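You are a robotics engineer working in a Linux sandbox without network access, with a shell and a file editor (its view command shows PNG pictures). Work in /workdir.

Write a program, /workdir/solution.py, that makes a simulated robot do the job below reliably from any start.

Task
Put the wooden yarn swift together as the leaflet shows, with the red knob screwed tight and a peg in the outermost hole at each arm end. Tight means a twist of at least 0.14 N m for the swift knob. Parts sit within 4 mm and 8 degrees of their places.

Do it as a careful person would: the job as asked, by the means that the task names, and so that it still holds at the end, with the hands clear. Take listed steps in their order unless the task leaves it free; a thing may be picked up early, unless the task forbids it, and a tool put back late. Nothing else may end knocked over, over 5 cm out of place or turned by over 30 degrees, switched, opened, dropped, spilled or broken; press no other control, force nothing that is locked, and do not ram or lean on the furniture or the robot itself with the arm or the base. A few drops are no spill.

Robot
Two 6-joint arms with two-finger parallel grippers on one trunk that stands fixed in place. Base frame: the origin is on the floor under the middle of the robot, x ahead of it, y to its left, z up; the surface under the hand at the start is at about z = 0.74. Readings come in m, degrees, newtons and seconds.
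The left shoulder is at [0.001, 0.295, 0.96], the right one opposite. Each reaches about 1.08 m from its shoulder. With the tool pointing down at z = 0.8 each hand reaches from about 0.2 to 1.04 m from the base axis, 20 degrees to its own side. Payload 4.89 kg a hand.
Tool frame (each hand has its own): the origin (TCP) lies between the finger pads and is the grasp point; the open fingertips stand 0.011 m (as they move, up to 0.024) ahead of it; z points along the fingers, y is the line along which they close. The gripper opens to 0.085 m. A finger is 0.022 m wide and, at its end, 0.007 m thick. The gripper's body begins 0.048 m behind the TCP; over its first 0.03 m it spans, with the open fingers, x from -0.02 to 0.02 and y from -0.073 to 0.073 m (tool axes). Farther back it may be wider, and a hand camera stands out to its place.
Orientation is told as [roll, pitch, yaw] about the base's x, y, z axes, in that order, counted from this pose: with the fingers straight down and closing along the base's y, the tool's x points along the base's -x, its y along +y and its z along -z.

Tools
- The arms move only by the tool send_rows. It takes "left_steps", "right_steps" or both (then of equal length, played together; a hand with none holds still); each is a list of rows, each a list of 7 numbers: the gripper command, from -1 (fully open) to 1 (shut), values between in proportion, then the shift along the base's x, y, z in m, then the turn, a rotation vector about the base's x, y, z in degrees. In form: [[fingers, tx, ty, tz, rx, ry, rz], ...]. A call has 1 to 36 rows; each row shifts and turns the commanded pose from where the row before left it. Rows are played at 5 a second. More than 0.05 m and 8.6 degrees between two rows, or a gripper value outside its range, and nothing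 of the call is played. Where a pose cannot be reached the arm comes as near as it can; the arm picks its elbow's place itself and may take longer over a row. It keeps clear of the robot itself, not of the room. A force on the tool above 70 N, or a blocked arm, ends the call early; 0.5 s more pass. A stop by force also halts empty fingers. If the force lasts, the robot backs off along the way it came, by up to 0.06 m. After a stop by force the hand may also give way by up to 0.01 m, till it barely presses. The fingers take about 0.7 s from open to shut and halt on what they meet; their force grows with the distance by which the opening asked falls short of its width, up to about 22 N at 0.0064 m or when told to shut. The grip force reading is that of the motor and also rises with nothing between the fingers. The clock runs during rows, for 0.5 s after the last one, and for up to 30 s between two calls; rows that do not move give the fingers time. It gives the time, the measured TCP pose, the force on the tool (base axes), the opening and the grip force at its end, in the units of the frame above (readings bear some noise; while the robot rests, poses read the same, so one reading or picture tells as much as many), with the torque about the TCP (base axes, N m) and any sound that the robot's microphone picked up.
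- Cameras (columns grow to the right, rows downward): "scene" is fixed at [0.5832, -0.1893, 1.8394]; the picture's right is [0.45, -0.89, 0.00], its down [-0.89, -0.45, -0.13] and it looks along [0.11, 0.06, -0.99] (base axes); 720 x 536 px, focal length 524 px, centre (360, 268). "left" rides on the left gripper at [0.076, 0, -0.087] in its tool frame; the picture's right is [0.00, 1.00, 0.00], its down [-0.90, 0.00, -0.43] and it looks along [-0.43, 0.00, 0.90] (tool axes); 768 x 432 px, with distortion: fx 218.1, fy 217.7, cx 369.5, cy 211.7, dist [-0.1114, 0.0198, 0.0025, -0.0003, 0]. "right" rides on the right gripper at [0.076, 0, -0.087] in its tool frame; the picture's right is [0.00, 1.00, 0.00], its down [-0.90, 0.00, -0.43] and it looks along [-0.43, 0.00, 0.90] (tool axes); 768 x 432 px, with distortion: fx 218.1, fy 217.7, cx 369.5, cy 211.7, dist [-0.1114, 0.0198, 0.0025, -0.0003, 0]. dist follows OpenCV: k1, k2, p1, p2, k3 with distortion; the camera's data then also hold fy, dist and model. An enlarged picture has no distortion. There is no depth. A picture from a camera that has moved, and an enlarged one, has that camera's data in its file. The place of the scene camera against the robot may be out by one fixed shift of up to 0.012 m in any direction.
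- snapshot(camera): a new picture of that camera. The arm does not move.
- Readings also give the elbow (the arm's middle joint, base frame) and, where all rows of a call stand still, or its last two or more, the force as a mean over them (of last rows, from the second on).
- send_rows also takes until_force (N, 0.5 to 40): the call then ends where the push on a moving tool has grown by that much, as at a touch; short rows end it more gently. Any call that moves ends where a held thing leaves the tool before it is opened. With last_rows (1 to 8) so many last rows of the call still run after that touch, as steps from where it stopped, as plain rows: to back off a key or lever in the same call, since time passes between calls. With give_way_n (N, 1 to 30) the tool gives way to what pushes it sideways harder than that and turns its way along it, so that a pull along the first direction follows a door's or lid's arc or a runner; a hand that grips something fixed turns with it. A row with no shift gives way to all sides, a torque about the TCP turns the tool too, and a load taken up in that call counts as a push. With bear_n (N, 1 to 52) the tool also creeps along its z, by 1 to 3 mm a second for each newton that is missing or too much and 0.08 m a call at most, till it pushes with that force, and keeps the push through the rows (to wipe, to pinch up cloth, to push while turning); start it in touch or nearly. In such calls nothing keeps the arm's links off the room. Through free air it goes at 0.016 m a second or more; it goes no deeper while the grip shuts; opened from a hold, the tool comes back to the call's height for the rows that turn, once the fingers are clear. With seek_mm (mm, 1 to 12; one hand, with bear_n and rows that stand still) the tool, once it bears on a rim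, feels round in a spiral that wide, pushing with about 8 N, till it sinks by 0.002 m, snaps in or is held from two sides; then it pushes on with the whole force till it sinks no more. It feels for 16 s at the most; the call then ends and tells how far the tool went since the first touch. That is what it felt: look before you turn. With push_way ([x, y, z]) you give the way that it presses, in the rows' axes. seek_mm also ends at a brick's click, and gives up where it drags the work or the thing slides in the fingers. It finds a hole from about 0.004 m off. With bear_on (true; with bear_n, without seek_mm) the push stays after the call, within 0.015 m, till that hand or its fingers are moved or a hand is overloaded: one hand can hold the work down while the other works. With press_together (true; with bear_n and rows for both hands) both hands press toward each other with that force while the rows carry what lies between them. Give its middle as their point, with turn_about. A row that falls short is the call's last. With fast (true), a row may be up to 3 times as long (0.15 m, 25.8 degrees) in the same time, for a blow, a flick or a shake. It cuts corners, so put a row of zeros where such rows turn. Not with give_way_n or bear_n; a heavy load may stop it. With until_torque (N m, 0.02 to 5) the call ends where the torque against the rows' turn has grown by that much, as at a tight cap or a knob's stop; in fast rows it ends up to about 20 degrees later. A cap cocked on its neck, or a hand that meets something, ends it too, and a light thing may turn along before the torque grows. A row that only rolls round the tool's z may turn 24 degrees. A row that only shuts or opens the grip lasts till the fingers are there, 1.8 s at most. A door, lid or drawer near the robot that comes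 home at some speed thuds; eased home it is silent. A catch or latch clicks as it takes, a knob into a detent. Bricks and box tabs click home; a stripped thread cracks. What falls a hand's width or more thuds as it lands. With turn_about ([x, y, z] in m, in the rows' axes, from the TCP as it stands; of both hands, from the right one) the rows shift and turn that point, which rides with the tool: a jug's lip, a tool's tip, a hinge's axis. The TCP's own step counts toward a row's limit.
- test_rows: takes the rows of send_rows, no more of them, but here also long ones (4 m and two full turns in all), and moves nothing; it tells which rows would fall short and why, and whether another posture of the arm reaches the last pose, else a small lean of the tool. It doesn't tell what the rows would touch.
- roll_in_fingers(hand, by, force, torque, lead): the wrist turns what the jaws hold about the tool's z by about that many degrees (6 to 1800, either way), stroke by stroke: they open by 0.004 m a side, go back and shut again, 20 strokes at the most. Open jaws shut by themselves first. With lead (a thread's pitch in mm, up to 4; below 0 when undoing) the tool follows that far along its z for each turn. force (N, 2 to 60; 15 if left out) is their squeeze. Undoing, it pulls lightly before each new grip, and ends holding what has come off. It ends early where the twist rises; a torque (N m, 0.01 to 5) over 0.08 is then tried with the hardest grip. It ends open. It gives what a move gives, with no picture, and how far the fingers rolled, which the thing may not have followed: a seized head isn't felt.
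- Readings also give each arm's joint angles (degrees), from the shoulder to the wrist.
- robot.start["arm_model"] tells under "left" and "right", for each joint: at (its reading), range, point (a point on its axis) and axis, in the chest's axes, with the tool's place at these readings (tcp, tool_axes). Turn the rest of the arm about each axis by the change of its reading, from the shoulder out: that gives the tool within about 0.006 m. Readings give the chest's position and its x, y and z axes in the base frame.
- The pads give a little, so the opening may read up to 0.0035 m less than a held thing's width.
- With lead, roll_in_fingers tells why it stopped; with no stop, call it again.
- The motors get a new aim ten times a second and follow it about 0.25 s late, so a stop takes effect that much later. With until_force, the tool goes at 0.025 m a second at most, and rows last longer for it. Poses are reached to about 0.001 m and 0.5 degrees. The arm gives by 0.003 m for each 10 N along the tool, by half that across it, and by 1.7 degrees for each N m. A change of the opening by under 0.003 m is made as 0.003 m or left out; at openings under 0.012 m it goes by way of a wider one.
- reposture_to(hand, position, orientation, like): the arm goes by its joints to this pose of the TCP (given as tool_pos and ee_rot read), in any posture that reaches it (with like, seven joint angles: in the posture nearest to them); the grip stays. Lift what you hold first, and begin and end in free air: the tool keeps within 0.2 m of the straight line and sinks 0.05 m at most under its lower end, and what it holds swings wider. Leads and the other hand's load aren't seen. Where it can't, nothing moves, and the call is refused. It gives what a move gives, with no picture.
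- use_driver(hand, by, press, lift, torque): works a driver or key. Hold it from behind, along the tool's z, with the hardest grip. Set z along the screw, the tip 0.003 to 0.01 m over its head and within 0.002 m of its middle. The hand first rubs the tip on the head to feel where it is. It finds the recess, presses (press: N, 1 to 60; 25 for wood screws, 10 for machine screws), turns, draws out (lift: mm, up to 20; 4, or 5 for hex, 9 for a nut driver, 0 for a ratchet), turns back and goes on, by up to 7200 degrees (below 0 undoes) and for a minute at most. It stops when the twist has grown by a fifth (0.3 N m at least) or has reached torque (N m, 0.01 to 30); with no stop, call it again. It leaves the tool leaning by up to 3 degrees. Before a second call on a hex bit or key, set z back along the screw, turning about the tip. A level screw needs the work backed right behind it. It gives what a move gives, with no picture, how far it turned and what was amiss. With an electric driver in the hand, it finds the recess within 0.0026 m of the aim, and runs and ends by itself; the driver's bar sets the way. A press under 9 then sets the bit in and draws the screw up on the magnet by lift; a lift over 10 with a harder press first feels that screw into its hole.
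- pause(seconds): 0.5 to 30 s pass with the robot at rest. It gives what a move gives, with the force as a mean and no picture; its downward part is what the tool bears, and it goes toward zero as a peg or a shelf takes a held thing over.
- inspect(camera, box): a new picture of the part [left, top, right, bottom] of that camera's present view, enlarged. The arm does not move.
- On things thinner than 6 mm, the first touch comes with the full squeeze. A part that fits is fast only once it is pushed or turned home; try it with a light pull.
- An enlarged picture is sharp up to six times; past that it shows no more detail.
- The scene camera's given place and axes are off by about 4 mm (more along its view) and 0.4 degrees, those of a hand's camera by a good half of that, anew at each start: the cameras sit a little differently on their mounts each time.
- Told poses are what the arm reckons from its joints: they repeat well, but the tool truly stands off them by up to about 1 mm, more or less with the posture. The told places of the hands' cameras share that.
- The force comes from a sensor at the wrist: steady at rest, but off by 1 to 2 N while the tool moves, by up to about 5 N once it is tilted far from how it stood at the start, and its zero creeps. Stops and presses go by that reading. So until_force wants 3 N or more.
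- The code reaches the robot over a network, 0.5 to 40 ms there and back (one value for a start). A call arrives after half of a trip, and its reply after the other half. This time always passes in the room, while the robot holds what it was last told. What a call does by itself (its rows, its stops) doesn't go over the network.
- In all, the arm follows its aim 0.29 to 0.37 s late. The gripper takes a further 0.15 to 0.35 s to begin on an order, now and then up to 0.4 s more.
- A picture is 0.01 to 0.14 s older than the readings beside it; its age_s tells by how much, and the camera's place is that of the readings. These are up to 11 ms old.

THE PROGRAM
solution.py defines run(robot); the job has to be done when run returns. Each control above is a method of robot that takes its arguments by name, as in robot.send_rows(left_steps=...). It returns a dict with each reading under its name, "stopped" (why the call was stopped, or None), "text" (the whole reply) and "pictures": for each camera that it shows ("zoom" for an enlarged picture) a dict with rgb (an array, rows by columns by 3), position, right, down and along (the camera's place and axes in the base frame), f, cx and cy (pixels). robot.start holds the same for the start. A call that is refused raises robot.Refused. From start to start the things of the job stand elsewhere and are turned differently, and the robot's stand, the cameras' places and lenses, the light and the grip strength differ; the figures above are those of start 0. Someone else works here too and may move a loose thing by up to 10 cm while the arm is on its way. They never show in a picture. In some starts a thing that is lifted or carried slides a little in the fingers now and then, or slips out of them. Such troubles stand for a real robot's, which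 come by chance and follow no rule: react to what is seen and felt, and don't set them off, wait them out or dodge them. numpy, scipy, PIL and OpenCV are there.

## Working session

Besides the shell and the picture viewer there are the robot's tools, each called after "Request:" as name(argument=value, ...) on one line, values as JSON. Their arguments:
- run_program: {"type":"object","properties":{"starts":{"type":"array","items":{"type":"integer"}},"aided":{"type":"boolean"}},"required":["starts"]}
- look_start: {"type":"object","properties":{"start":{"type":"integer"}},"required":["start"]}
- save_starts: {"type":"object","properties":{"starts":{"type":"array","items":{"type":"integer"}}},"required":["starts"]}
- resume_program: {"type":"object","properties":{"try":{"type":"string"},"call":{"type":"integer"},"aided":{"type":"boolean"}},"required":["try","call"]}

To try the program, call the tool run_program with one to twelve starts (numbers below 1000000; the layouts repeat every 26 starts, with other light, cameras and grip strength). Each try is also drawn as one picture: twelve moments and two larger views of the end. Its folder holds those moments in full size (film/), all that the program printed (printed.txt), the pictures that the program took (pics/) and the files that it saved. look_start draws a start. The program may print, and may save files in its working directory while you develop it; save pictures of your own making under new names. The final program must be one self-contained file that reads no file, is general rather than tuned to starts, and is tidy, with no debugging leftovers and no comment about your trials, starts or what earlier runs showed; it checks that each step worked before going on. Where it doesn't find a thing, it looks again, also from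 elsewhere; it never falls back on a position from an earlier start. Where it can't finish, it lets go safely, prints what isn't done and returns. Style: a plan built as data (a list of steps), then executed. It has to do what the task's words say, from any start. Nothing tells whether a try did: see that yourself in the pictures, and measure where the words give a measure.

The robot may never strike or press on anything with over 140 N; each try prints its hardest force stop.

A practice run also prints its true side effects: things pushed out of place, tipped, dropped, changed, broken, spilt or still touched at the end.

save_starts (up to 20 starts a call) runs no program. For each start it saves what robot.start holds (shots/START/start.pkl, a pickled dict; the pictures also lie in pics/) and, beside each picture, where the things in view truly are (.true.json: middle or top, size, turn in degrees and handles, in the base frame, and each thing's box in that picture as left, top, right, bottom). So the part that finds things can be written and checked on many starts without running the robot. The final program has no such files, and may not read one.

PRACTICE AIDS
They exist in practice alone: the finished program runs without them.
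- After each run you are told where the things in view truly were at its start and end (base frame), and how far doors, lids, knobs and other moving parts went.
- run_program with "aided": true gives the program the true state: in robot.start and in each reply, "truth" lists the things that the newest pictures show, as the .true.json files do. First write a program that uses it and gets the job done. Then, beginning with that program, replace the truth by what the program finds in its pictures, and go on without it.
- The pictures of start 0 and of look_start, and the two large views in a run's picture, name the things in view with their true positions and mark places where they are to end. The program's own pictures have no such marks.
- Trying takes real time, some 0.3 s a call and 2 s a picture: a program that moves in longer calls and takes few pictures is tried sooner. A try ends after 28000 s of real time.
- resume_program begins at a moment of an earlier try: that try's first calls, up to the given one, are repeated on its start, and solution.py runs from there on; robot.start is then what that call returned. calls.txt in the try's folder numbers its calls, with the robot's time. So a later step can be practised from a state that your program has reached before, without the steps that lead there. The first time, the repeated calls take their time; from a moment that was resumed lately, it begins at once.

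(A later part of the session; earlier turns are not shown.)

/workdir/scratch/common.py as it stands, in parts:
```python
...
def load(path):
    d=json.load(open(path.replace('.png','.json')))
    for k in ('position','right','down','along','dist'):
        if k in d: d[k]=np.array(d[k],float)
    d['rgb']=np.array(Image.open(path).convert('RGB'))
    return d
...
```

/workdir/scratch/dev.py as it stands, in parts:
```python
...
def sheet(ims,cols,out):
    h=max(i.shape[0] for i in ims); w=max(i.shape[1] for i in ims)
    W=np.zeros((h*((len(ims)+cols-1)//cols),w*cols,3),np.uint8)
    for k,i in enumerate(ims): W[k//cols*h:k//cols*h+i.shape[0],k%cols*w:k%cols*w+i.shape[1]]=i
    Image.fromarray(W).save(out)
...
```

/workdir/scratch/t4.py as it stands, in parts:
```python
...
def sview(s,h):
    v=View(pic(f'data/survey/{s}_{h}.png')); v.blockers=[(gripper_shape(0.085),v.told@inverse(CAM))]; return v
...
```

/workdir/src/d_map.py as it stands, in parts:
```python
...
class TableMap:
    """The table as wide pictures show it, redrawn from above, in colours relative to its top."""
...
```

```bash
cd /workdir; cat src/c_vision.py src/d_map.py
```

```text
# ---------------------------------------------------------------- pictures

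class View:
    """One picture, with the camera's true pose and the things that may block its sight."""

    def __init__(self, picture, mount=np.eye(4), blockers=()):
        axes = np.stack([picture["right"], picture["down"], picture["along"]], 1)
        self.told = pose_of(picture["position"], Rotation.from_matrix(axes).as_matrix())
        self.pose, self.blockers = self.told @ mount, list(blockers)
        self.focal = np.array([picture["f"], picture.get("fy", picture["f"])])
        self.centre = np.array([picture["cx"], picture["cy"]])
        self.distortion = picture.get("dist")
        self.rgb = np.asarray(picture["rgb"], np.float32)
        self.size = np.array(self.rgb.shape[1::-1])
        self.smoothed = {}

    @property
    def eye(self):
        return self.pose[:3, 3]

    def project(self, points, camera=None):
        seen = apply(inverse(self.pose if camera is None else camera), points)
        depth = np.maximum(seen[..., 2], 1e-3)
        x, y = seen[..., 0] / depth, seen[..., 1] / depth
        if self.distortion is not None:
            k1, k2, p1, p2, k3 = self.distortion
            r2 = x * x + y * y
            gain = 1 + r2 * (k1 + r2 * (k2 + r2 * k3))
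            x, y = (x * gain + 2 * p1 * x * y + p2 * (r2 + 2 * x * x),
                    y * gain + p1 * (r2 + 2 * y * y) + 2 * p2 * x * y)
        return np.stack([x, y], -1) * self.focal + self.centre

    def pixel_size(self, point):
        return max(apply(inverse(self.pose), point)[2], 0.03) / self.focal[0]

    def shows(self, points, others=()):
        pixels = self.project(points)
        shown = np.all((pixels > 3) & (pixels < self.size - 4), -1)
        for shape, pose in [*self.blockers, *others]:
            shown &= ~shape.hides(pose, points, self.eye)
        return shown

    def sample(self, pixels, blur):
        """The colours at the pixels, smoothed over about so many pixels."""
        blur = round(2 * max(blur, 0.5)) / 2
        if blur not in self.smoothed:
            self.smoothed[blur] = cv2.GaussianBlur(self.rgb, (0, 0), blur)
        flat = pixels.reshape(-1, 2).astype(np.float32)
        padded = np.pad(flat, ((0, -len(flat) % 1024), (0, 0))).reshape(-1, 1024, 2)
        colours = cv2.remap(self.smoothed[blur], padded, None, cv2.INTER_LINEAR, borderMode=cv2.BORDER_REPLICATE)
        return colours.reshape(-1, 3)[:len(flat)].reshape(*pixels.shape[:-1], 3)

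    def edges(self, shape, pose, others=()):
        """The edges of a thing that this picture shows, with their pixels and outward normals."""
        edges = shape.outline(pose, self.eye)
        edges = choose(edges, self.shows(apply(pose, edges.points), others))
        pixels = self.project(apply(pose, edges.points))
        ahead, outside = (self.project(apply(pose, edges.points + way * 0.1 * MM)) - pixels
                          for way in (edges.tangents, edges.outward))
        normals = unit(ahead[:, ::-1] * [1, -1])
        return edges, pixels, normals * np.where(np.sum(normals * outside, 1) < 0, -1, 1)[:, None]


def hues(rgb):
    """Log brightness, log red/green and log green/blue; light and shade hardly change the last two."""
    logs = np.log(rgb + 8)
    return np.stack([logs.mean(-1), logs[..., 0] - logs[..., 1], logs[..., 1] - logs[..., 2]], -1)


def contrast(inner, outer, kinds):
    """How well the colours on the two sides of edges suit their kinds, from 0 to 1."""
    step = hues(outer) - hues(inner)
    strength = np.where(kinds == ANY, np.linalg.norm(step * [1, 2, 2], axis=-1) * 0.8,
                        np.maximum(np.sum(step * CHANGE[kinds], -1), 0))
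    return strength / (strength + 0.3)


def group_weights(edges):
    """Weights that keep long edges from outvoting small features."""
    _, index, counts = np.unique(edges.groups, return_inverse=True, return_counts=True)
    weights = counts[index] ** -0.5
    return weights / weights.sum()


def search(views, shape, pose, reach, turn_reach=0.0, others=()):
    """The best match among poses shifted in the thing's own x and y and turned about its z."""
    sights = []
    for view in views:
        edges, _, normals = view.edges(shape, pose, others)
        if len(normals) >= 12:
            pick = np.linspace(0, len(normals) - 1, min(len(normals), 240)).astype(int)
            sights.append((view, choose(edges, pick), normals[pick], view.pixel_size(pose[:3, 3])))
    if not sights:
        return pose
    reach = np.broadcast_to(reach, 2)
    step = max(min(pixel for *_, pixel in sights), np.sqrt(reach.prod()) / 12)
    radius = max(np.linalg.norm(edges.points[:, :2], axis=1).max() for _, edges, *_ in sights)
    turns = np.linspace(-turn_reach, turn_reach, 2 * int(np.ceil(np.radians(turn_reach) * radius / step / 1.5)) + 1)
    xs, ys = (np.linspace(-r, r, 2 * int(np.ceil(r / step)) + 1) for r in reach)
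    shifts = np.array([(x, y, 0) for x in xs for y in ys])
    scores = np.zeros((len(turns), len(shifts)))
    for (view, edges, normals, pixel), (row, yaw) in itertools.product(sights, enumerate(turns)):
        width = max(1.2, step / pixel)
        pixels = view.project(apply(pose, edges.points @ turn(UP * yaw).T + shifts[:, None]))
        scores[row] += contrast(view.sample(pixels - width * normals, 0.6 * width),
                                view.sample(pixels + width * normals, 0.6 * width), edges.kinds) @ group_weights(edges)
    row, column = np.unravel_index(scores.argmax(), scores.shape)
    return pose @ level(*shifts[column], turns[row])


Matches = namedtuple("Matches", "edges normals pixels offsets strengths")


def match(view, shape, pose, window, others=(), sharp=False):
    """For each edge point, the picture's edge within so many pixels along its normal."""
    edges, pixels, normals = view.edges(shape, pose, others)
    offsets = np.linspace(-window, window, 21)
    width = max(1.2, window / 4)
    tangents = normals[:, None, ::-1] * [1, -1]
    line = pixels[:, None] + offsets[:, None] * normals[:, None]
    inner, outer = (np.mean([view.sample(line + side * width * normals[:, None] + t * tangents, 0.6 * width)
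                             for t in (-1.5, 0, 1.5)], 0) for side in (-1, 1))
    suited = contrast(inner, outer, edges.kinds[:, None])
    response = np.linalg.norm(outer - inner, axis=-1) if sharp else suited / (1 - suited)
    best = np.argmax(response * np.exp(-0.3 * (offsets / window) ** 2), 1)
    rows, inside = np.arange(len(best)), np.clip(best, 1, len(offsets) - 2)
    before, peak, after = (response[rows, inside + k] for k in (-1, 0, 1))
    vertex = np.clip(0.5 * (before - after) / np.minimum(before - 2 * peak + after, -1e-6), -1, 1)
    found = offsets[inside] + vertex * (offsets[1] - offsets[0])
    return Matches(edges, normals, pixels + found[:, None] * normals, found, suited[rows, best] * (best == inside))


def misfit(view, matches, pose, camera=None):
    """The distances in pixels between a thing's edges and their matches."""
    return np.sum((view.project(apply(pose, matches.edges.points), camera) - matches.pixels) * matches.normals, 1)


def solve(gaps, values, all_matches, window):
    """Robust Gauss-Newton: shrink gaps(values), with a unit prior that draws the values to zero."""
    trust = np.concatenate([40 * m.strengths ** 2 * group_weights(m.edges) for m in all_matches])
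    for softness in np.geomspace(window, window / 3, 5):
        now = gaps(values)
        slopes = np.stack([(gaps(values + step) - now) / 1e-3 for step in np.eye(len(values)) * 1e-3], 1)
        weighted = slopes.T * trust / (1 + (now / softness) ** 2) ** 2
        values = values - np.linalg.solve(weighted @ slopes + np.eye(len(values)), weighted @ now + values)
    return values


def windows(view, pose, play):
    """Ever narrower search windows in pixels, from the play of a first guess down."""
    widest = max(4.0, play / view.pixel_size(pose[:3, 3]))
    return list(zip(np.geomspace(widest, 3.0, 4), [False] * 4)) + [(3.0, True), (2.5, True)]


Fit = namedtuple("Fit", "pose score marks")


def marks_of(views, shape, pose, others=()):
    """The share of edge points that the pictures confirm, in all and for each group of edges."""
    hits, groups = [], []
    for view in views:
        slack = max(1.2, 0.35 * MM / view.pixel_size(pose[:3, 3]))
        found = match(view, shape, pose, 2.5 * slack, others)
        hits.append((np.abs(found.offsets) < slack) * np.clip(found.strengths / 0.25, 0, 1) ** 2)
        groups.append(found.edges.groups)
    hits, groups = np.concatenate(hits), np.concatenate(groups)
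    marks = {str(name): hits[groups == name].mean() for name in set(groups) if np.sum(groups == name) >= 8}
    return Fit(pose, float(np.mean(list(marks.values()))) if marks else 0.0, marks)


def refine(views, shape, guess, spread, play=2 * MM, others=(), prior=None):
    """Fit a pose to the pictures. It may leave the prior by about the spread (shifts in mm, turns)."""
    prior = guess if prior is None else prior
    scale = np.array(spread, float) * [MM, MM, MM, 1, 1, 1]
    free = scale > 0
    offset = inverse(prior) @ guess
    start = np.concatenate([offset[:3, 3], turn_between(np.eye(3), offset[:3, :3])])
    values = start[free] / scale[free]

    def placed(numbers):
        step = np.zeros(6)
        step[free] = numbers * scale[free]
        return nudge(prior, step)

    for stage in zip(*(windows(view, guess, play) for view in views)):
        found = [(view, match(view, shape, placed(values), window, others, sharp))
                 for view, (window, sharp) in zip(views, stage)]
        found = [(view, matches) for view, matches in found if len(matches.pixels) >= 8]
        if not found:
            return Fit(guess, 0.0, {})
        values = solve(lambda v: np.concatenate([misfit(view, matches, placed(v)) for view, matches in found]),
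                       values, [matches for _, matches in found], max(window for window, _ in stage))
    return marks_of(views, shape, placed(values), others)


def locate(views, shape, guess, reach, turn_reach=0.0, height=0.5, others=()):
    """Find a thing that stands level near a guess; its height may be off by so many millimetres."""
    rough = search(views, shape, guess, reach, turn_reach, others)
    return refine(views, shape, rough, (6, 6, height, 0, 0, turn_reach), max(2 * MM, np.max(reach) / 6), others)


def calibrate(views, shape, guess):
    """The error of a camera's mount, and the pose of a level bar that its pictures show."""
    scale = np.array([3 * MM] * 3 + [0.3] * 3 + [10 * MM, 10 * MM, 3 * MM, 2.0])

    def poses(numbers):
        step = numbers * scale
        return nudge(np.eye(4), step[:6]), guess @ level(*step[6:])

    def gaps(numbers):
        mount, pose = poses(numbers)
        return np.concatenate([misfit(view, matches, pose, view.told @ mount) for view, matches in zip(views, found)])

    alone = [locate([view], shape, guess, 8 * MM, 2, height=3).pose for view in views]
    found = [match(view, shape, pose, 3.0, sharp=True) for view, pose in zip(views, alone)]
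    values = np.zeros(10)
    for window in (60, 20, 6):
        values = solve(gaps, values, found, window)
    for window in (4.0, 3.0, 2.5):
        mount, pose = poses(values)
        for view in views:
            view.pose = view.told @ mount
        found = [match(view, shape, pose, window, sharp=True) for view in views]
        values = solve(gaps, values, found, window)
    return poses(values)[0], [marks_of([view], shape, pose) for view in views]


# ---------------------------------------------------------------- the table from above

def ramp(values, zero, one):
    return np.clip((values - zero) / (one - zero), 0, 1)


class TableMap:
    """The table as wide pictures show it, redrawn from above, in colours relative to its top."""

    CELL = 2.5 * MM
    CORNER, CELLS = np.array([0.42, -0.92]), (360, 600)

    def __init__(self, views, height):
        self.views, self.height = views, height
        self.grid = np.moveaxis(np.indices(self.CELLS), 0, -1) * self.CELL + self.CORNER
        self.light, self.red, self.yellow = np.moveaxis(self.colours(height + 15 * MM), -1, 0)

    def colours(self, height):
        """The hues at a height; each cell takes them from the nearest camera that sees it."""
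        points = np.dstack([self.grid, np.full(self.CELLS, height)]).reshape(-1, 3)
        merged, nearest = np.full((len(points), 3), [-3.0, 0, 0]), np.full(len(points), np.inf)
        for view in self.views:
            distance = np.where(view.shows(points), np.linalg.norm(points - view.eye, axis=1), np.inf)
            colours = hues(view.sample(view.project(points), 0.8))
            near = colours[distance < 1.25 * distance.min()]
            white = np.median(near[near[:, 0] > np.median(near[:, 0]) - 0.2], 0)
            merged[distance < nearest] = (colours - white)[distance < nearest]
            nearest = np.minimum(nearest, distance)
        return merged.reshape(*self.CELLS, 3).astype(np.float32)

    def top(self):
        """The corners of the table top."""
        light, red, yellow = np.moveaxis(self.colours(self.height), -1, 0)
        plain = ((light > -0.6) & (np.abs(red) < 0.17) & (np.abs(yellow) < 0.22)).astype(np.uint8)
        plain = cv2.morphologyEx(plain, cv2.MORPH_OPEN, np.ones((3, 3)))
        _, labels, stats, _ = cv2.connectedComponentsWithStats(plain)
        cells = np.argwhere(labels == 1 + stats[1:, cv2.CC_STAT_AREA].argmax())
        return cv2.convexHull(cells.astype(np.float32))[:, 0] * self.CELL + self.CORNER

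    def mask(self, shape):
        """How much each cell looks like the stuff that a thing is made of."""
        light, red, yellow = self.light, self.red, self.yellow
        if shape is KNOB:
            return ramp(red, 0.6, 0.9) * ramp(red - yellow, 0.4, 0.7)
        if shape is SPACER:
            return ramp(light, -0.6, -1.0) * ramp(red, 0.05, 0.18) * ramp(red, 0.7, 0.5) * ramp(yellow, 0.45, 0.3)
        if shape is WASHER:
            return ramp(yellow, 0.55, 0.85) * ramp(yellow - red, 0.2, 0.45)
        if shape is PEG:
            return ramp(light, -0.55, -0.3) * ramp(yellow, 0.12, 0.25) * ramp(red, 0.5, 0.35)
        if shape is RACK:
            return ramp(yellow, 0.25, 0.4) * ramp(yellow - red, -0.05, 0.1)
        return ramp(red, 0.3, 0.45) * ramp(red, 1.1, 0.9) * ramp(yellow - red, 0.1, 0.0) * ramp(light, -2.0, -1.7)

    def patches(self, shape, count, size=None, taken=()):
        """Level poses where a patch of a thing's colour and size stands out, the best first."""
        mask = self.mask(shape)
        for other, pose in taken:
            local = np.abs((self.grid - pose[:2, 3]) @ pose[:2, :2])
            mask = mask * np.any(local > other.size[:2] / 2 + 4 * MM, -1)
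        length, width = (int(side / self.CELL) // 2 * 2 + 1 for side in (shape.size[:2] if size is None else size))
        rim = 5 if min(length, width) > 20 else 4
        inside, ends, sides = np.zeros((3, length + 2 * rim + 4, width + 2 * rim + 8), np.float32)
        inside[rim + 3:-rim - 3, rim + 5:-rim - 5] = 1
        ends[:rim, rim + 4:-rim - 4] = ends[-rim:, rim + 4:-rim - 4] = 1
        sides[rim:-rim, :rim] = sides[rim:-rim, -rim:] = 1
        template = inside / inside.sum() - 0.3 * ends / ends.sum() - 0.6 * sides / sides.sum()
        span = int(np.hypot(*template.shape)) // 2 * 2 + 1
        best, yaws = np.full(self.CELLS, -1.0), np.zeros(self.CELLS)
        for yaw in [0] if length == width else range(0, 180, 3):
            spin = cv2.getRotationMatrix2D(tuple((np.array(template.shape[::-1]) - 1) / 2), yaw, 1)
            spin[:, 2] += (span - np.array(template.shape[::-1])) / 2
            score = cv2.filter2D(mask.astype(np.float32), -1, cv2.warpAffine(template, spin, (span, span)))
            yaws[score > best], best = yaw, np.maximum(best, score)
        found = []
        while len(found) < count and best.max() > 0.3:
            cell = np.unravel_index(best.argmax(), best.shape)
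            pose = level(*self.grid[cell], self.height, yaws[cell])
            found.append(pose)
            local = np.abs((self.grid - pose[:2, 3]) @ pose[:2, :2])
            best[np.all(local < np.array([length * 0.6, width * 0.9]) * self.CELL, -1)] = -1
        return found

    def views_of(self, pose):
        """The pictures taken from near enough a place to show it well."""
        distances = np.array([np.linalg.norm(view.eye - pose[:3, 3]) for view in self.views])
        return [view for view, distance in zip(self.views, distances) if distance < 1.12 * distances.min()]

    def find(self, shape, count=3, taken=(), lift=0.0):
        """Fits of a level thing at the likeliest patches, the best first."""
        fits = []
        for patch in self.patches(shape, count, taken=taken):
            for yaw in (0, 180) if shape is RACK else (0,):
                guess = patch @ level(0, 0, lift, yaw)
                fits.append(locate(self.views_of(guess), shape, guess, 14 * MM, 0 if shape.round else 4))
        return sorted(fits, key=lambda fit: -fit.score)

    def find_leaflet(self):
        """The leaflet stands at the back and faces the robot."""
        rough = search(self.views, LEAFLET, level(1.05, -0.17, self.height), (0.15, 0.3), 16)
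        return locate(self.views, LEAFLET, rough, 30 * MM, 4, height=3)
```

```bash
cd /workdir; cat scratch/dev.py scratch/t4.py scratch/lib0.py; cat solution.py; ls runs data
```

```text
import sys,glob,json,time,pickle
import numpy as np
from PIL import Image
for f in sorted(glob.glob('/workdir/src/*.py')): exec(compile(open(f).read(),f,'exec'))
np.set_printoptions(precision=2,suppress=True,linewidth=170)
def pic(path):
    d=json.load(open(path.replace('.png','.json')))
    for k in ('position','right','down','along','dist'):
        if k in d: d[k]=np.array(d[k],float)
    d['rgb']=np.array(Image.open(path).convert('RGB')); return d
def draw(view,items,others=(),scale=1):
    im=cv2.resize(view.rgb.astype(np.uint8),None,fx=scale,fy=scale,interpolation=cv2.INTER_CUBIC)
    col=[(255,255,0),(0,255,0),(0,255,255),(255,0,255),(0,128,255)]
    for sh,pose in items:
        e,px,n=view.edges(sh,pose,others)
        for p,q,k in zip(px,n,e.kinds):
            p=(p+0.5)*scale-0.5
            cv2.line(im,tuple((p*16).astype(int)),tuple(((p+q*3)*16).astype(int)),col[k],1,cv2.LINE_AA,4)
    return im
def sheet(ims,cols,out):
    h=max(i.shape[0] for i in ims); w=max(i.shape[1] for i in ims)
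    W=np.zeros((h*((len(ims)+cols-1)//cols),w*cols,3),np.uint8)
    for k,i in enumerate(ims): W[k//cols*h:k//cols*h+i.shape[0],k%cols*w:k%cols*w+i.shape[1]]=i
    Image.fromarray(W).save(out)
def show(f): return f"{f.pose[:3,3]*1000} yaw {yaw_of(f.pose):.2f} slant {slant(f.pose):.2f} score {f.score:.2f} "+' '.join(f'{k}:{v:.2f}' for k,v in sorted(f.marks.items()))
exec(open('/workdir/scratch/dev.py').read())
CAM=pose_of((0.076,0,-0.087),np.array([[0,1,0],[-0.902,0,-0.431],[-0.431,0,0.902]]).T)
def sview(s,h):
    v=View(pic(f'data/survey/{s}_{h}.png')); v.blockers=[(gripper_shape(0.085),v.told@inverse(CAM))]; return v
if __name__=='__main__':
  ims=[]; out={}
  for s in range(int(sys.argv[1]),int(sys.argv[2])):
    t=time.time(); vs=[sview(s,h) for h in ('left','right')]
    M=TableMap(vs,0.7405); top=M.top(); items=[]
    lf=M.find_leaflet(); items.append((LEAFLET,lf.pose)); line=f'{s} leaf {lf.score:.2f}'
    res={'top':top,'leaflet':lf.pose}
    for name,sh in dict(lower=LOWER_ARM,upper=UPPER_ARM,pin=PIN_FOOT,cross=CROSS_FOOT,knob=KNOB,spacer=SPACER,rack=RACK).items():
        fs=M.find(sh,3 if sh is not RACK else 1,taken=items[1:3] if name in('pin','cross') else ())
        line+=f' | {name} '+' '.join(f'{f.score:.2f}' for f in fs)
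        if fs: items.append((sh,fs[0].pose)); res[name]=fs[0].pose
    print(line,f'{time.time()-t:.1f}s',flush=True); out[s]=res
    pickle.dump(res,open(f'data/survey/{s}.pkl','wb'))
    o=np.clip(np.exp(np.dstack([M.light+(2*M.red+M.yellow)/3,M.light+(M.yellow-M.red)/3,M.light-(M.red+2*M.yellow)/3]))*160,0,255).astype(np.uint8).copy()
    c=lambda P:((np.array(P)[...,:2]-M.CORNER)/M.CELL)[...,::-1].round().astype(np.int32)
    cv2.polylines(o,[c(top)],True,(255,255,0))
    for (sh,p),col in zip(items,[(255,0,0),(0,255,0),(0,255,255),(255,0,255),(0,0,255),(255,255,255),(255,255,255),(255,255,0)]):
        b=np.array([[1,1,0],[1,-1,0],[-1,-1,0],[-1,1,0]])*sh.size/2+([0.074,0,0] if sh is LEAFLET else 0)
        cv2.polylines(o,[c(apply(p,b))],True,col)
        if sh is RACK: cv2.circle(o,tuple(c(apply(p,[0.05,0,0]))),4,col)
    o=o[::-1,::-1][30:330].copy(); cv2.putText(o,str(s),(5,25),0,0.8,(0,255,255),2); ims.append(cv2.resize(o,None,fx=0.8,fy=0.8,interpolation=cv2.INTER_AREA))
  sheet(ims,4,sys.argv[3])
import numpy as np, json, time
from scipy.spatial.transform import Rotation as Rot
DOWN=np.diag([-1.,1,-1])
def rpy(a): return Rot.from_euler('xyz',a,degrees=True).as_matrix()@DOWN
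def tool(yaw,tilt=0):
    return Rot.from_euler('z',yaw,degrees=True).as_matrix()@Rot.from_euler('y',-tilt,degrees=True).as_matrix()@DOWN
class B:
    def __init__(s,robot):
        s.r=robot; s.s=robot.start; s.g={'left':-1,'right':-1}
    def call(s,name,**k):
        t=time.time(); r=getattr(s.r,name)(**k)
        if 'left_tool_pos' in r: s.s=r
        return r
    def pose(s,h): return np.array(s.s[h+'_tool_pos']),rpy(s.s[h+'_ee_rot'])
    def rows(s,h,p,R,step=0.04,turn=8):
        p0,R0=s.pose(h); d=np.array(p)-p0; w=Rot.from_matrix(R@R0.T).as_rotvec(degrees=True)
        n=int(max(1,np.ceil(np.linalg.norm(d)/step),np.ceil(np.linalg.norm(w)/turn)))
        return [[s.g[h],*(d/n),*(w/n)]]*n
    def go(s,h,p,R,step=0.04,**k):
        rows=[[float(x) for x in r] for r in s.rows(h,p,R,step)]
        for i in range(0,len(rows),36):
            r=s.call('send_rows',**{h+'_steps':rows[i:i+36]},**k)
        p1,R1=s.pose(h)
        print(h,'go',np.round(p,4),'err mm',np.round((p1-p)*1000,1),'deg',np.round(Rot.from_matrix(R1@R.T).as_rotvec(degrees=True),2),r['stopped'],'t',r['t'],list(r.get('pictures',{})),'F',r[h+'_force'])
        return r
    def grip(s,h,g):
        s.g[h]=g
        return s.call('send_rows',**{h+'_steps':[[g,0,0,0,0,0,0]]})
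    def zoom(s,h,P,size):
        ""
        p,R=s.pose(h)
        c=R.T@(np.array(P)-p)-np.array([0.076,0,-0.087])
        z=c@[-0.431,0,0.902]; x=c[1]/z; y=c@[-0.902,0,-0.431]/z
        r2=x*x+y*y; g=1-0.1114*r2+0.0198*r2*r2
        u,v=369.5+218*x*g,211.7+218*y*g
        w=size/z*218/2
        box=[int(max(0,u-w)),int(max(0,v-w*0.5625)),int(min(768,u+w)),int(min(432,v+w*0.5625))]
        r=s.r.inspect(camera=h,box=box)
        q=r['pictures']['zoom']
        print('zoom',box,q['rgb'].shape,q['f'],q['cx'],q['cy'],q['position'],q['along'],q.get('age_s'))
        return q
import numpy as np, json, time
from scipy.spatial.transform import Rotation as Rot
DOWN=np.diag([-1.,1,-1])
def rpy(a): return Rot.from_euler('xyz',a,degrees=True).as_matrix()@DOWN
def tool(yaw,tilt=0):
    return Rot.from_euler('z',yaw,degrees=True).as_matrix()@Rot.from_euler('y',-tilt,degrees=True).as_matrix()@DOWN
class B:
    def __init__(s,robot):
        s.r=robot; s.s=robot.start; s.g={'left':-1,'right':-1}
    def call(s,name,**k):
        t=time.time(); r=getattr(s.r,name)(**k)
        if 'left_tool_pos' in r: s.s=r
        return r
    def pose(s,h): return np.array(s.s[h+'_tool_pos']),rpy(s.s[h+'_ee_rot'])
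    def rows(s,h,p,R,step=0.04,turn=8):
        p0,R0=s.pose(h); d=np.array(p)-p0; w=Rot.from_matrix(R@R0.T).as_rotvec(degrees=True)
        n=int(max(1,np.ceil(np.linalg.norm(d)/step),np.ceil(np.linalg.norm(w)/turn)))
        return [[s.g[h],*(d/n),*(w/n)]]*n
    def go(s,h,p,R,step=0.04,**k):
        rows=[[float(x) for x in r] for r in s.rows(h,p,R,step)]
        for i in range(0,len(rows),36):
            r=s.call('send_rows',**{h+'_steps':rows[i:i+36]},**k)
        p1,R1=s.pose(h)
        print(h,'go',np.round(p,4),'err mm',np.round((p1-p)*1000,1),'deg',np.round(Rot.from_matrix(R1@R.T).as_rotvec(degrees=True),2),r['stopped'],'t',r['t'],list(r.get('pictures',{})),'F',r[h+'_force'])
        return r
    def grip(s,h,g):
        s.g[h]=g
        return s.call('send_rows',**{h+'_steps':[[g,0,0,0,0,0,0]]})
    def zoom(s,h,P,size):
        ""
        p,R=s.pose(h)
        c=R.T@(np.array(P)-p)-np.array([0.076,0,-0.087])
        z=c@[-0.431,0,0.902]; x=c[1]/z; y=c@[-0.902,0,-0.431]/z
        r2=x*x+y*y; g=1-0.1114*r2+0.0198*r2*r2
        u,v=369.5+218*x*g,211.7+218*y*g
        w=size/z*218/2
        box=[int(max(0,u-w)),int(max(0,v-w*0.5625)),int(min(768,u+w)),int(min(432,v+w*0.5625))]
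        r=s.r.inspect(camera=h,box=box)
        q=r['pictures']['zoom']
        print('zoom',box,q['rgb'].shape,q['f'],q['cx'],q['cy'],q['position'],q['along'],q.get('age_s'))
        return q
def run(robot):
    b=B(robot)
    R=tool(0,10)
    off=R@np.array([0.076,0,-0.087])
    rows={}
    for h,y in (('left',0.14),('right',-0.40)):
        rows[h]=b.rows(h,np.array([0.63,y,1.17])-off,R,step=0.045)
    n=max(len(r) for r in rows.values())
    robot.send_rows(**{h+'_steps':[[float(x) for x in q] for q in r]+[[-1,0,0,0,0,0,0]]*(n+3-len(r)) for h,r in rows.items()})
    robot.snapshot(camera='left'); robot.snapshot(camera='right')
data:
survey

runs:
002_start0
004_start4
005_start0
006_start0
007_start0
008_start0
008_start1
008_start10
008_start11
008_start2
008_start3
008_start4
008_start5
008_start6
008_start7
008_start8
008_start9
009_start12
009_start13
009_start14
009_start15
009_start16
009_start17
009_start18
009_start19
009_start20
009_start21
009_start22
009_start23
010_start24
010_start25
010_start26
010_start27
010_start28
010_start29
010_start30
010_start31
010_start32
010_start33
010_start34
010_start35
```

View /workdir/scratch/a.png

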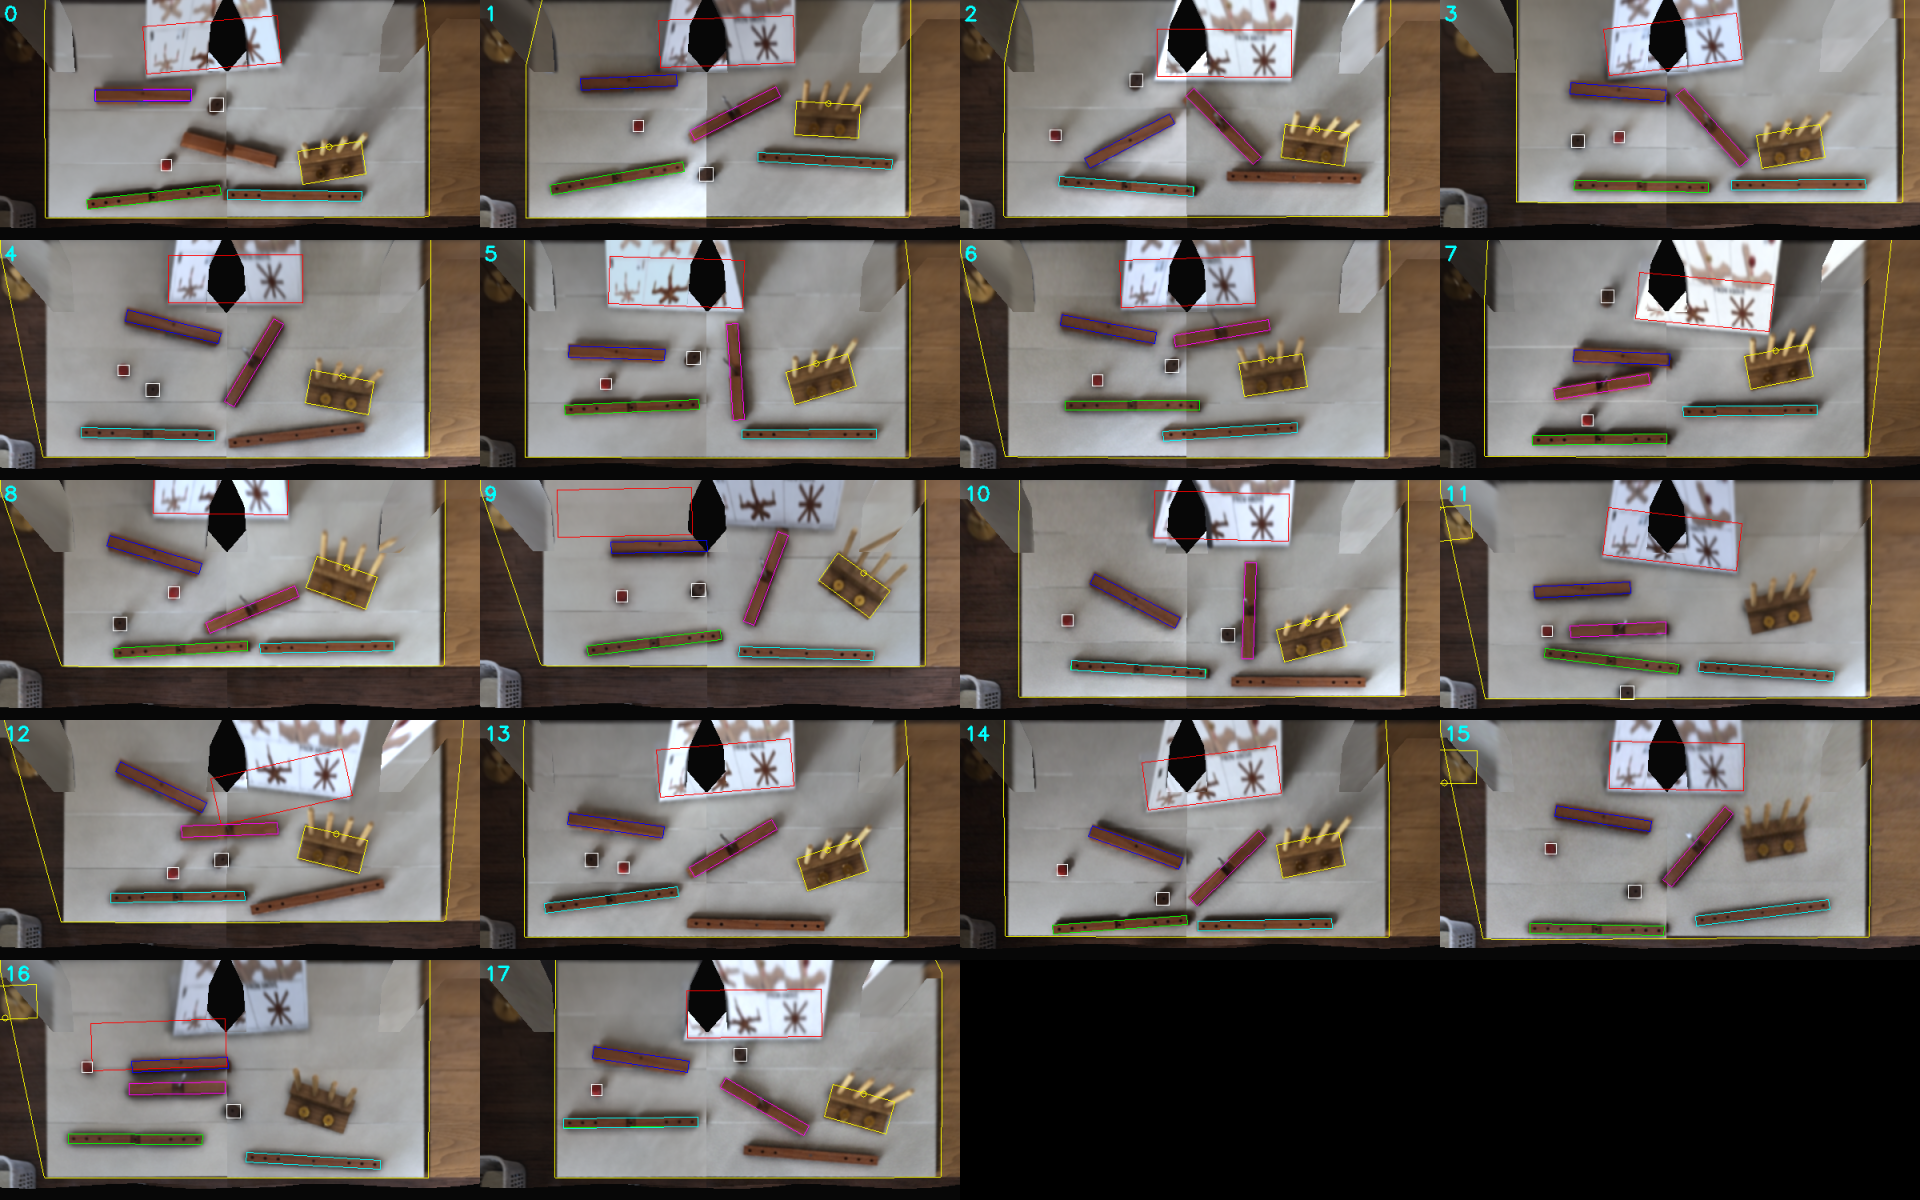

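View /workdir/start0/pics/000_scene.png

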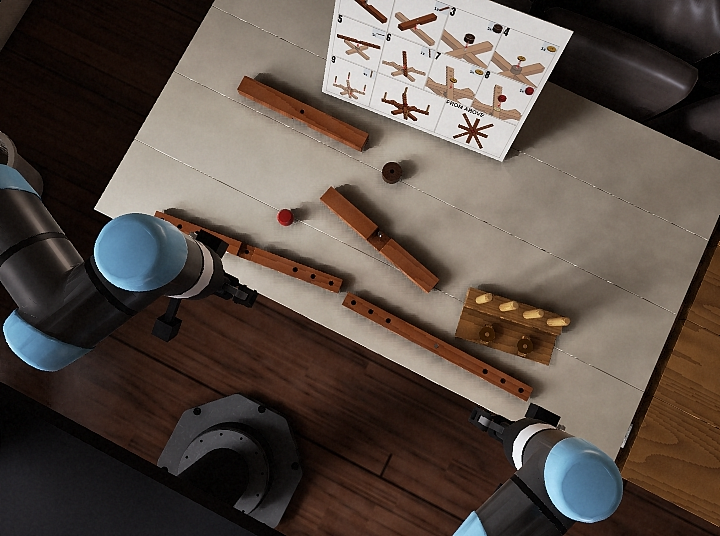

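```bash
cd /workdir; python -c "
import pickle,numpy as np,glob
np.set_printoptions(precision=4,suppress=True,linewidth=160)
s=pickle.load(open('shots/0/start.pkl','rb'))
print([k for k in s])
for h in ('left','right'):
    m=s['arm_model'][h]
    for k,v in m.items():
        if k=='joints':
            for j in v: print(j)
        else: print(k,v)
for i in range(0,40,3):
    s=pickle.load(open(f'shots/{i}/start.pkl','rb'))
    print(i,s['chest position'],s['chest axes'][0],s['arm_model']['left']['joints'][0]['point'] if 'joints' in s['arm_model']['left'] else '',s['left_tool_pos'],s['right_tool_pos'],s['left_ee_rot'])
print(s['text'][:1500])
"; cat runs/007_start0/calls.txt | head -30; ls runs/007_start0
```

```text
['stopped', 'text', 't', 'left_tool_pos', 'left_ee_rot', 'left_force', 'left_torque', 'left_width', 'left_finger_force', 'left_joint angles', 'left_elbow', 'right_tool_pos', 'right_ee_rot', 'right_force', 'right_torque', 'right_width', 'right_finger_force', 'right_joint angles', 'right_elbow', 'chest position', 'chest axes', 'pictures', 'arm_model']
at [25.15, 17.74, 0.0, 83.24, 100.96, 90.0, 25.15]
range [[-170.0, 170.0], [-95.0, 112.0], [0.0, 0.0], [2.0, 164.0], [-66.0, 273.0], [-170.0, 170.0], [-175.0, 175.0]]
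point [[0.06, 0.42, 0.0], [0.0013, 0.2951, 0.0], [0.0013, 0.2951, 0.0], [0.1742, 0.3586, 0.4048], [0.5226, 0.195, 0.3301], [0.4686, 0.0801, 0.3301], [0.5591, 0.0376, 0.2301]]
axis [[0.0, 0.0, -1.0], [0.4251, 0.9052, 0.0], [0.0, 0.0, 0.0], [0.4251, 0.9052, 0.0], [-0.4251, -0.9052, 0.0], [0.9052, -0.4251, -0.0003], [0.0003, -0.0002, 1.0]]
slides [False, False, False, False, False, False, False]
tcp [0.559, 0.0376, 0.0881]
tool_axes [[-1.0, 0.0002, 0.0003], [0.0002, 1.0, 0.0002], [-0.0003, 0.0002, -1.0]]
at [-21.13, 2.4, 0.0, 110.92, 113.31, 89.93, -21.12]
range [[-170.0, 170.0], [-95.0, 112.0], [0.0, 0.0], [2.0, 164.0], [-66.0, 273.0], [-170.0, 170.0], [-175.0, 175.0]]
point [[0.06, -0.42, 0.0], [0.1098, -0.2913, 0.0], [0.1098, -0.2913, 0.0], [0.0791, -0.4199, 0.4246], [0.4149, -0.5497, 0.2694], [0.4607, -0.4312, 0.2694], [0.554, -0.4671, 0.1694]]
axis [[0.0, 0.0, 1.0], [0.3605, 0.9328, 0.0], [0.0, 0.0, 0.0], [0.3605, 0.9328, 0.0], [-0.3605, -0.9328, 0.0], [-0.9328, 0.3605, 0.0002], [0.0002, 0.0012, -1.0]]
slides [False, False, False, False, False, False, False]
tcp [0.554, -0.467, 0.0273]
tool_axes [[-1.0, 0.0003, -0.0002], [0.0003, 1.0, 0.0012], [0.0002, 0.0012, -1.0]]
0 [-0.0001, 0.0001, 0.9601] [1.0, 0.0004, 0.0]  [0.5588, 0.0379, 1.048] [0.554, -0.4666, 0.9873] [0.0, 0.0, 0.0]
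3 [-0.0003, 0.0, 0.9599] [1.0, 0.0004, 0.0]  [0.5598, 0.0046, 1.0588] [0.5156, -0.5899, 1.0534] [0.0, 0.0, 0.0]
6 [-0.0002, 0.0001, 0.9601] [1.0, 0.0004, 0.0]  [0.5954, 0.0336, 1.0144] [0.5049, -0.4568, 1.0062] [0.0, 0.0, 0.1]
9 [0.0001, 0.0001, 0.9601] [1.0, 0.0004, 0.0]  [0.5604, -0.0109, 1.0427] [0.5652, -0.5699, 1.0595] [0.0, 0.0, 0.0]
12 [0.0, -0.0001, 0.9599] [1.0, 0.0, 0.0]  [0.5592, 0.0361, 1.082] [0.5216, -0.3498, 1.0163] [0.0, 0.0, 0.0]
15 [0.0001, 0.0, 0.9602] [1.0, 0.0004, 0.0]  [0.6435, 0.0668, 1.0069] [0.5552, -0.3886, 1.0419] [0.0, 0.0, 0.0]
18 [0.0001, -0.0001, 0.96] [1.0, 0.0004, 0.0]  [0.559, 0.0421, 1.0505] [0.4468, -0.3923, 0.9896] [0.0, 0.0, 0.0]
21 [-0.0001, -0.0, 0.9598] [1.0, 0.0004, 0.0]  [0.6057, 0.0903, 1.0084] [0.4893, -0.4234, 1.054] [0.0, 0.0, 0.0]
24 [-0.0, 0.0001, 0.9601] [1.0, 0.0004, 0.0]  [0.6362, 0.1423, 0.989] [0.5293, -0.4203, 1.0599] [0.0, 0.1, 0.2]
27 [-0.0001, 0.0, 0.9597] [1.0, 0.0004, 0.0]  [0.5551, 0.0782, 1.0628] [0.4541, -0.3953, 1.0646] [0.0, 0.0, 0.0]
30 [-0.0, -0.0, 0.96] [1.0, 0.0, 0.0]  [0.6369, 0.0925, 0.9917] [0.4992, -0.3485, 1.0598] [0.0, 0.0, 0.0]
33 [-0.0, -0.0002, 0.96] [1.0, 0.0, 0.0]  [0.5426, 0.1412, 1.0238] [0.5982, -0.3707, 1.0046] [0.0, 0.0, 0.0]
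36 [0.0, 0.0003, 0.9602] [1.0, 0.0004, 0.0]  [0.5601, -0.0235, 1.0446] [0.4443, -0.4599, 1.0735] [0.0, 0.0, 0.1]
39 [0.0, 0.0, 0.9599] [1.0, 0.0004, 0.0]  [0.5601, 0.0129, 1.0901] [0.5559, -0.5347, 1.0321] [0.0, 0.0, 0.0]
t: 0.0
left_tool_pos: [0.5601, 0.0129, 1.0901]
left_ee_rot: [0.0, 0.0, 0.0]
left_force: [0.0, 0.0, 0.0]
left_torque: [0.0, 0.0, 0.0]
left_width: 0.0852
left_finger_force: 0.2
left_joint angles: [27.2, 19.2, 0.0, 75.1, 94.3, 90.0, 27.1]
left_elbow: [0.181, 0.3501, 1.3611]
right_tool_pos: [0.5559, -0.5347, 1.0321]
right_ee_rot: [-0.1, -0.1, 0.0]
right_force: [0.0, 0.0, 0.0]
right_torque: [0.0, 0.0, 0.0]
right_width: 0.0852
right_finger_force: 0.1
right_joint angles: [-28.3, 1.9, 0.0, 104.5, 106.6, 90.0, -28.2]
right_elbow: [0.076, -0.4207, 1.385]
chest position: [0.0, 0.0, 0.9599]
chest axes: [[1.0, 0.0004, 0.0], [-0.0004, 1.0, 0.0], [0.0, 0.0, 1.0]]
1 2.7 s send_rows
2 5.6 s send_rows
3 6.6 s pause
4 7.5 s send_rows
5 8.5 s pause
6 9.4 s send_rows
7 10.4 s pause
8 11.3 s send_rows
9 12.3 s pause
10 13.4 s send_rows
11 14.5 s send_rows
12 15.6 s send_rows
13 16.9 s send_rows
14 18.2 s send_rows
15 19.5 s send_rows
16 20.8 s send_rows
17 21.7 s send_rows
18 22.6 s send_rows
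19 25.7 s send_rows
20 26.8 s pause
21 27.6 s send_rows
22 29.1 s send_rows
23 30.0 s send_rows
24 32.4 s send_rows
25 33.4 s pause
26 34.3 s send_rows
27 35.6 s send_rows
28 36.5 s send_rows
29 38.6 s send_rows
30 39.6 s pause
calls.txt
film
film.png
pics
printed.txt
solution.py
```

```bash
cd /workdir; cat > scratch/t5.py <<'EOF'
exec(open('/workdir/scratch/t4.py').read().split("if __name__")[0])
ims=[]
for s in (0,9,12,16,10,11,5,15):
    vs=[sview(s,h) for h in ('left','right')]
    M=TableMap(vs,0.7405)
    o=np.dstack([np.clip(M.light*150+128,0,255),np.clip(M.red*400+128,0,255),np.clip(M.yellow*400+128,0,255)]).astype(np.uint8)[::-1,::-1]
    ims+= [np.dstack([o[:200,:,k]]*3) for k in range(3)]
sheet(ims,3,'scratch/a.png')
EOF
python scratch/t5.py
```

```text
(no output)
```

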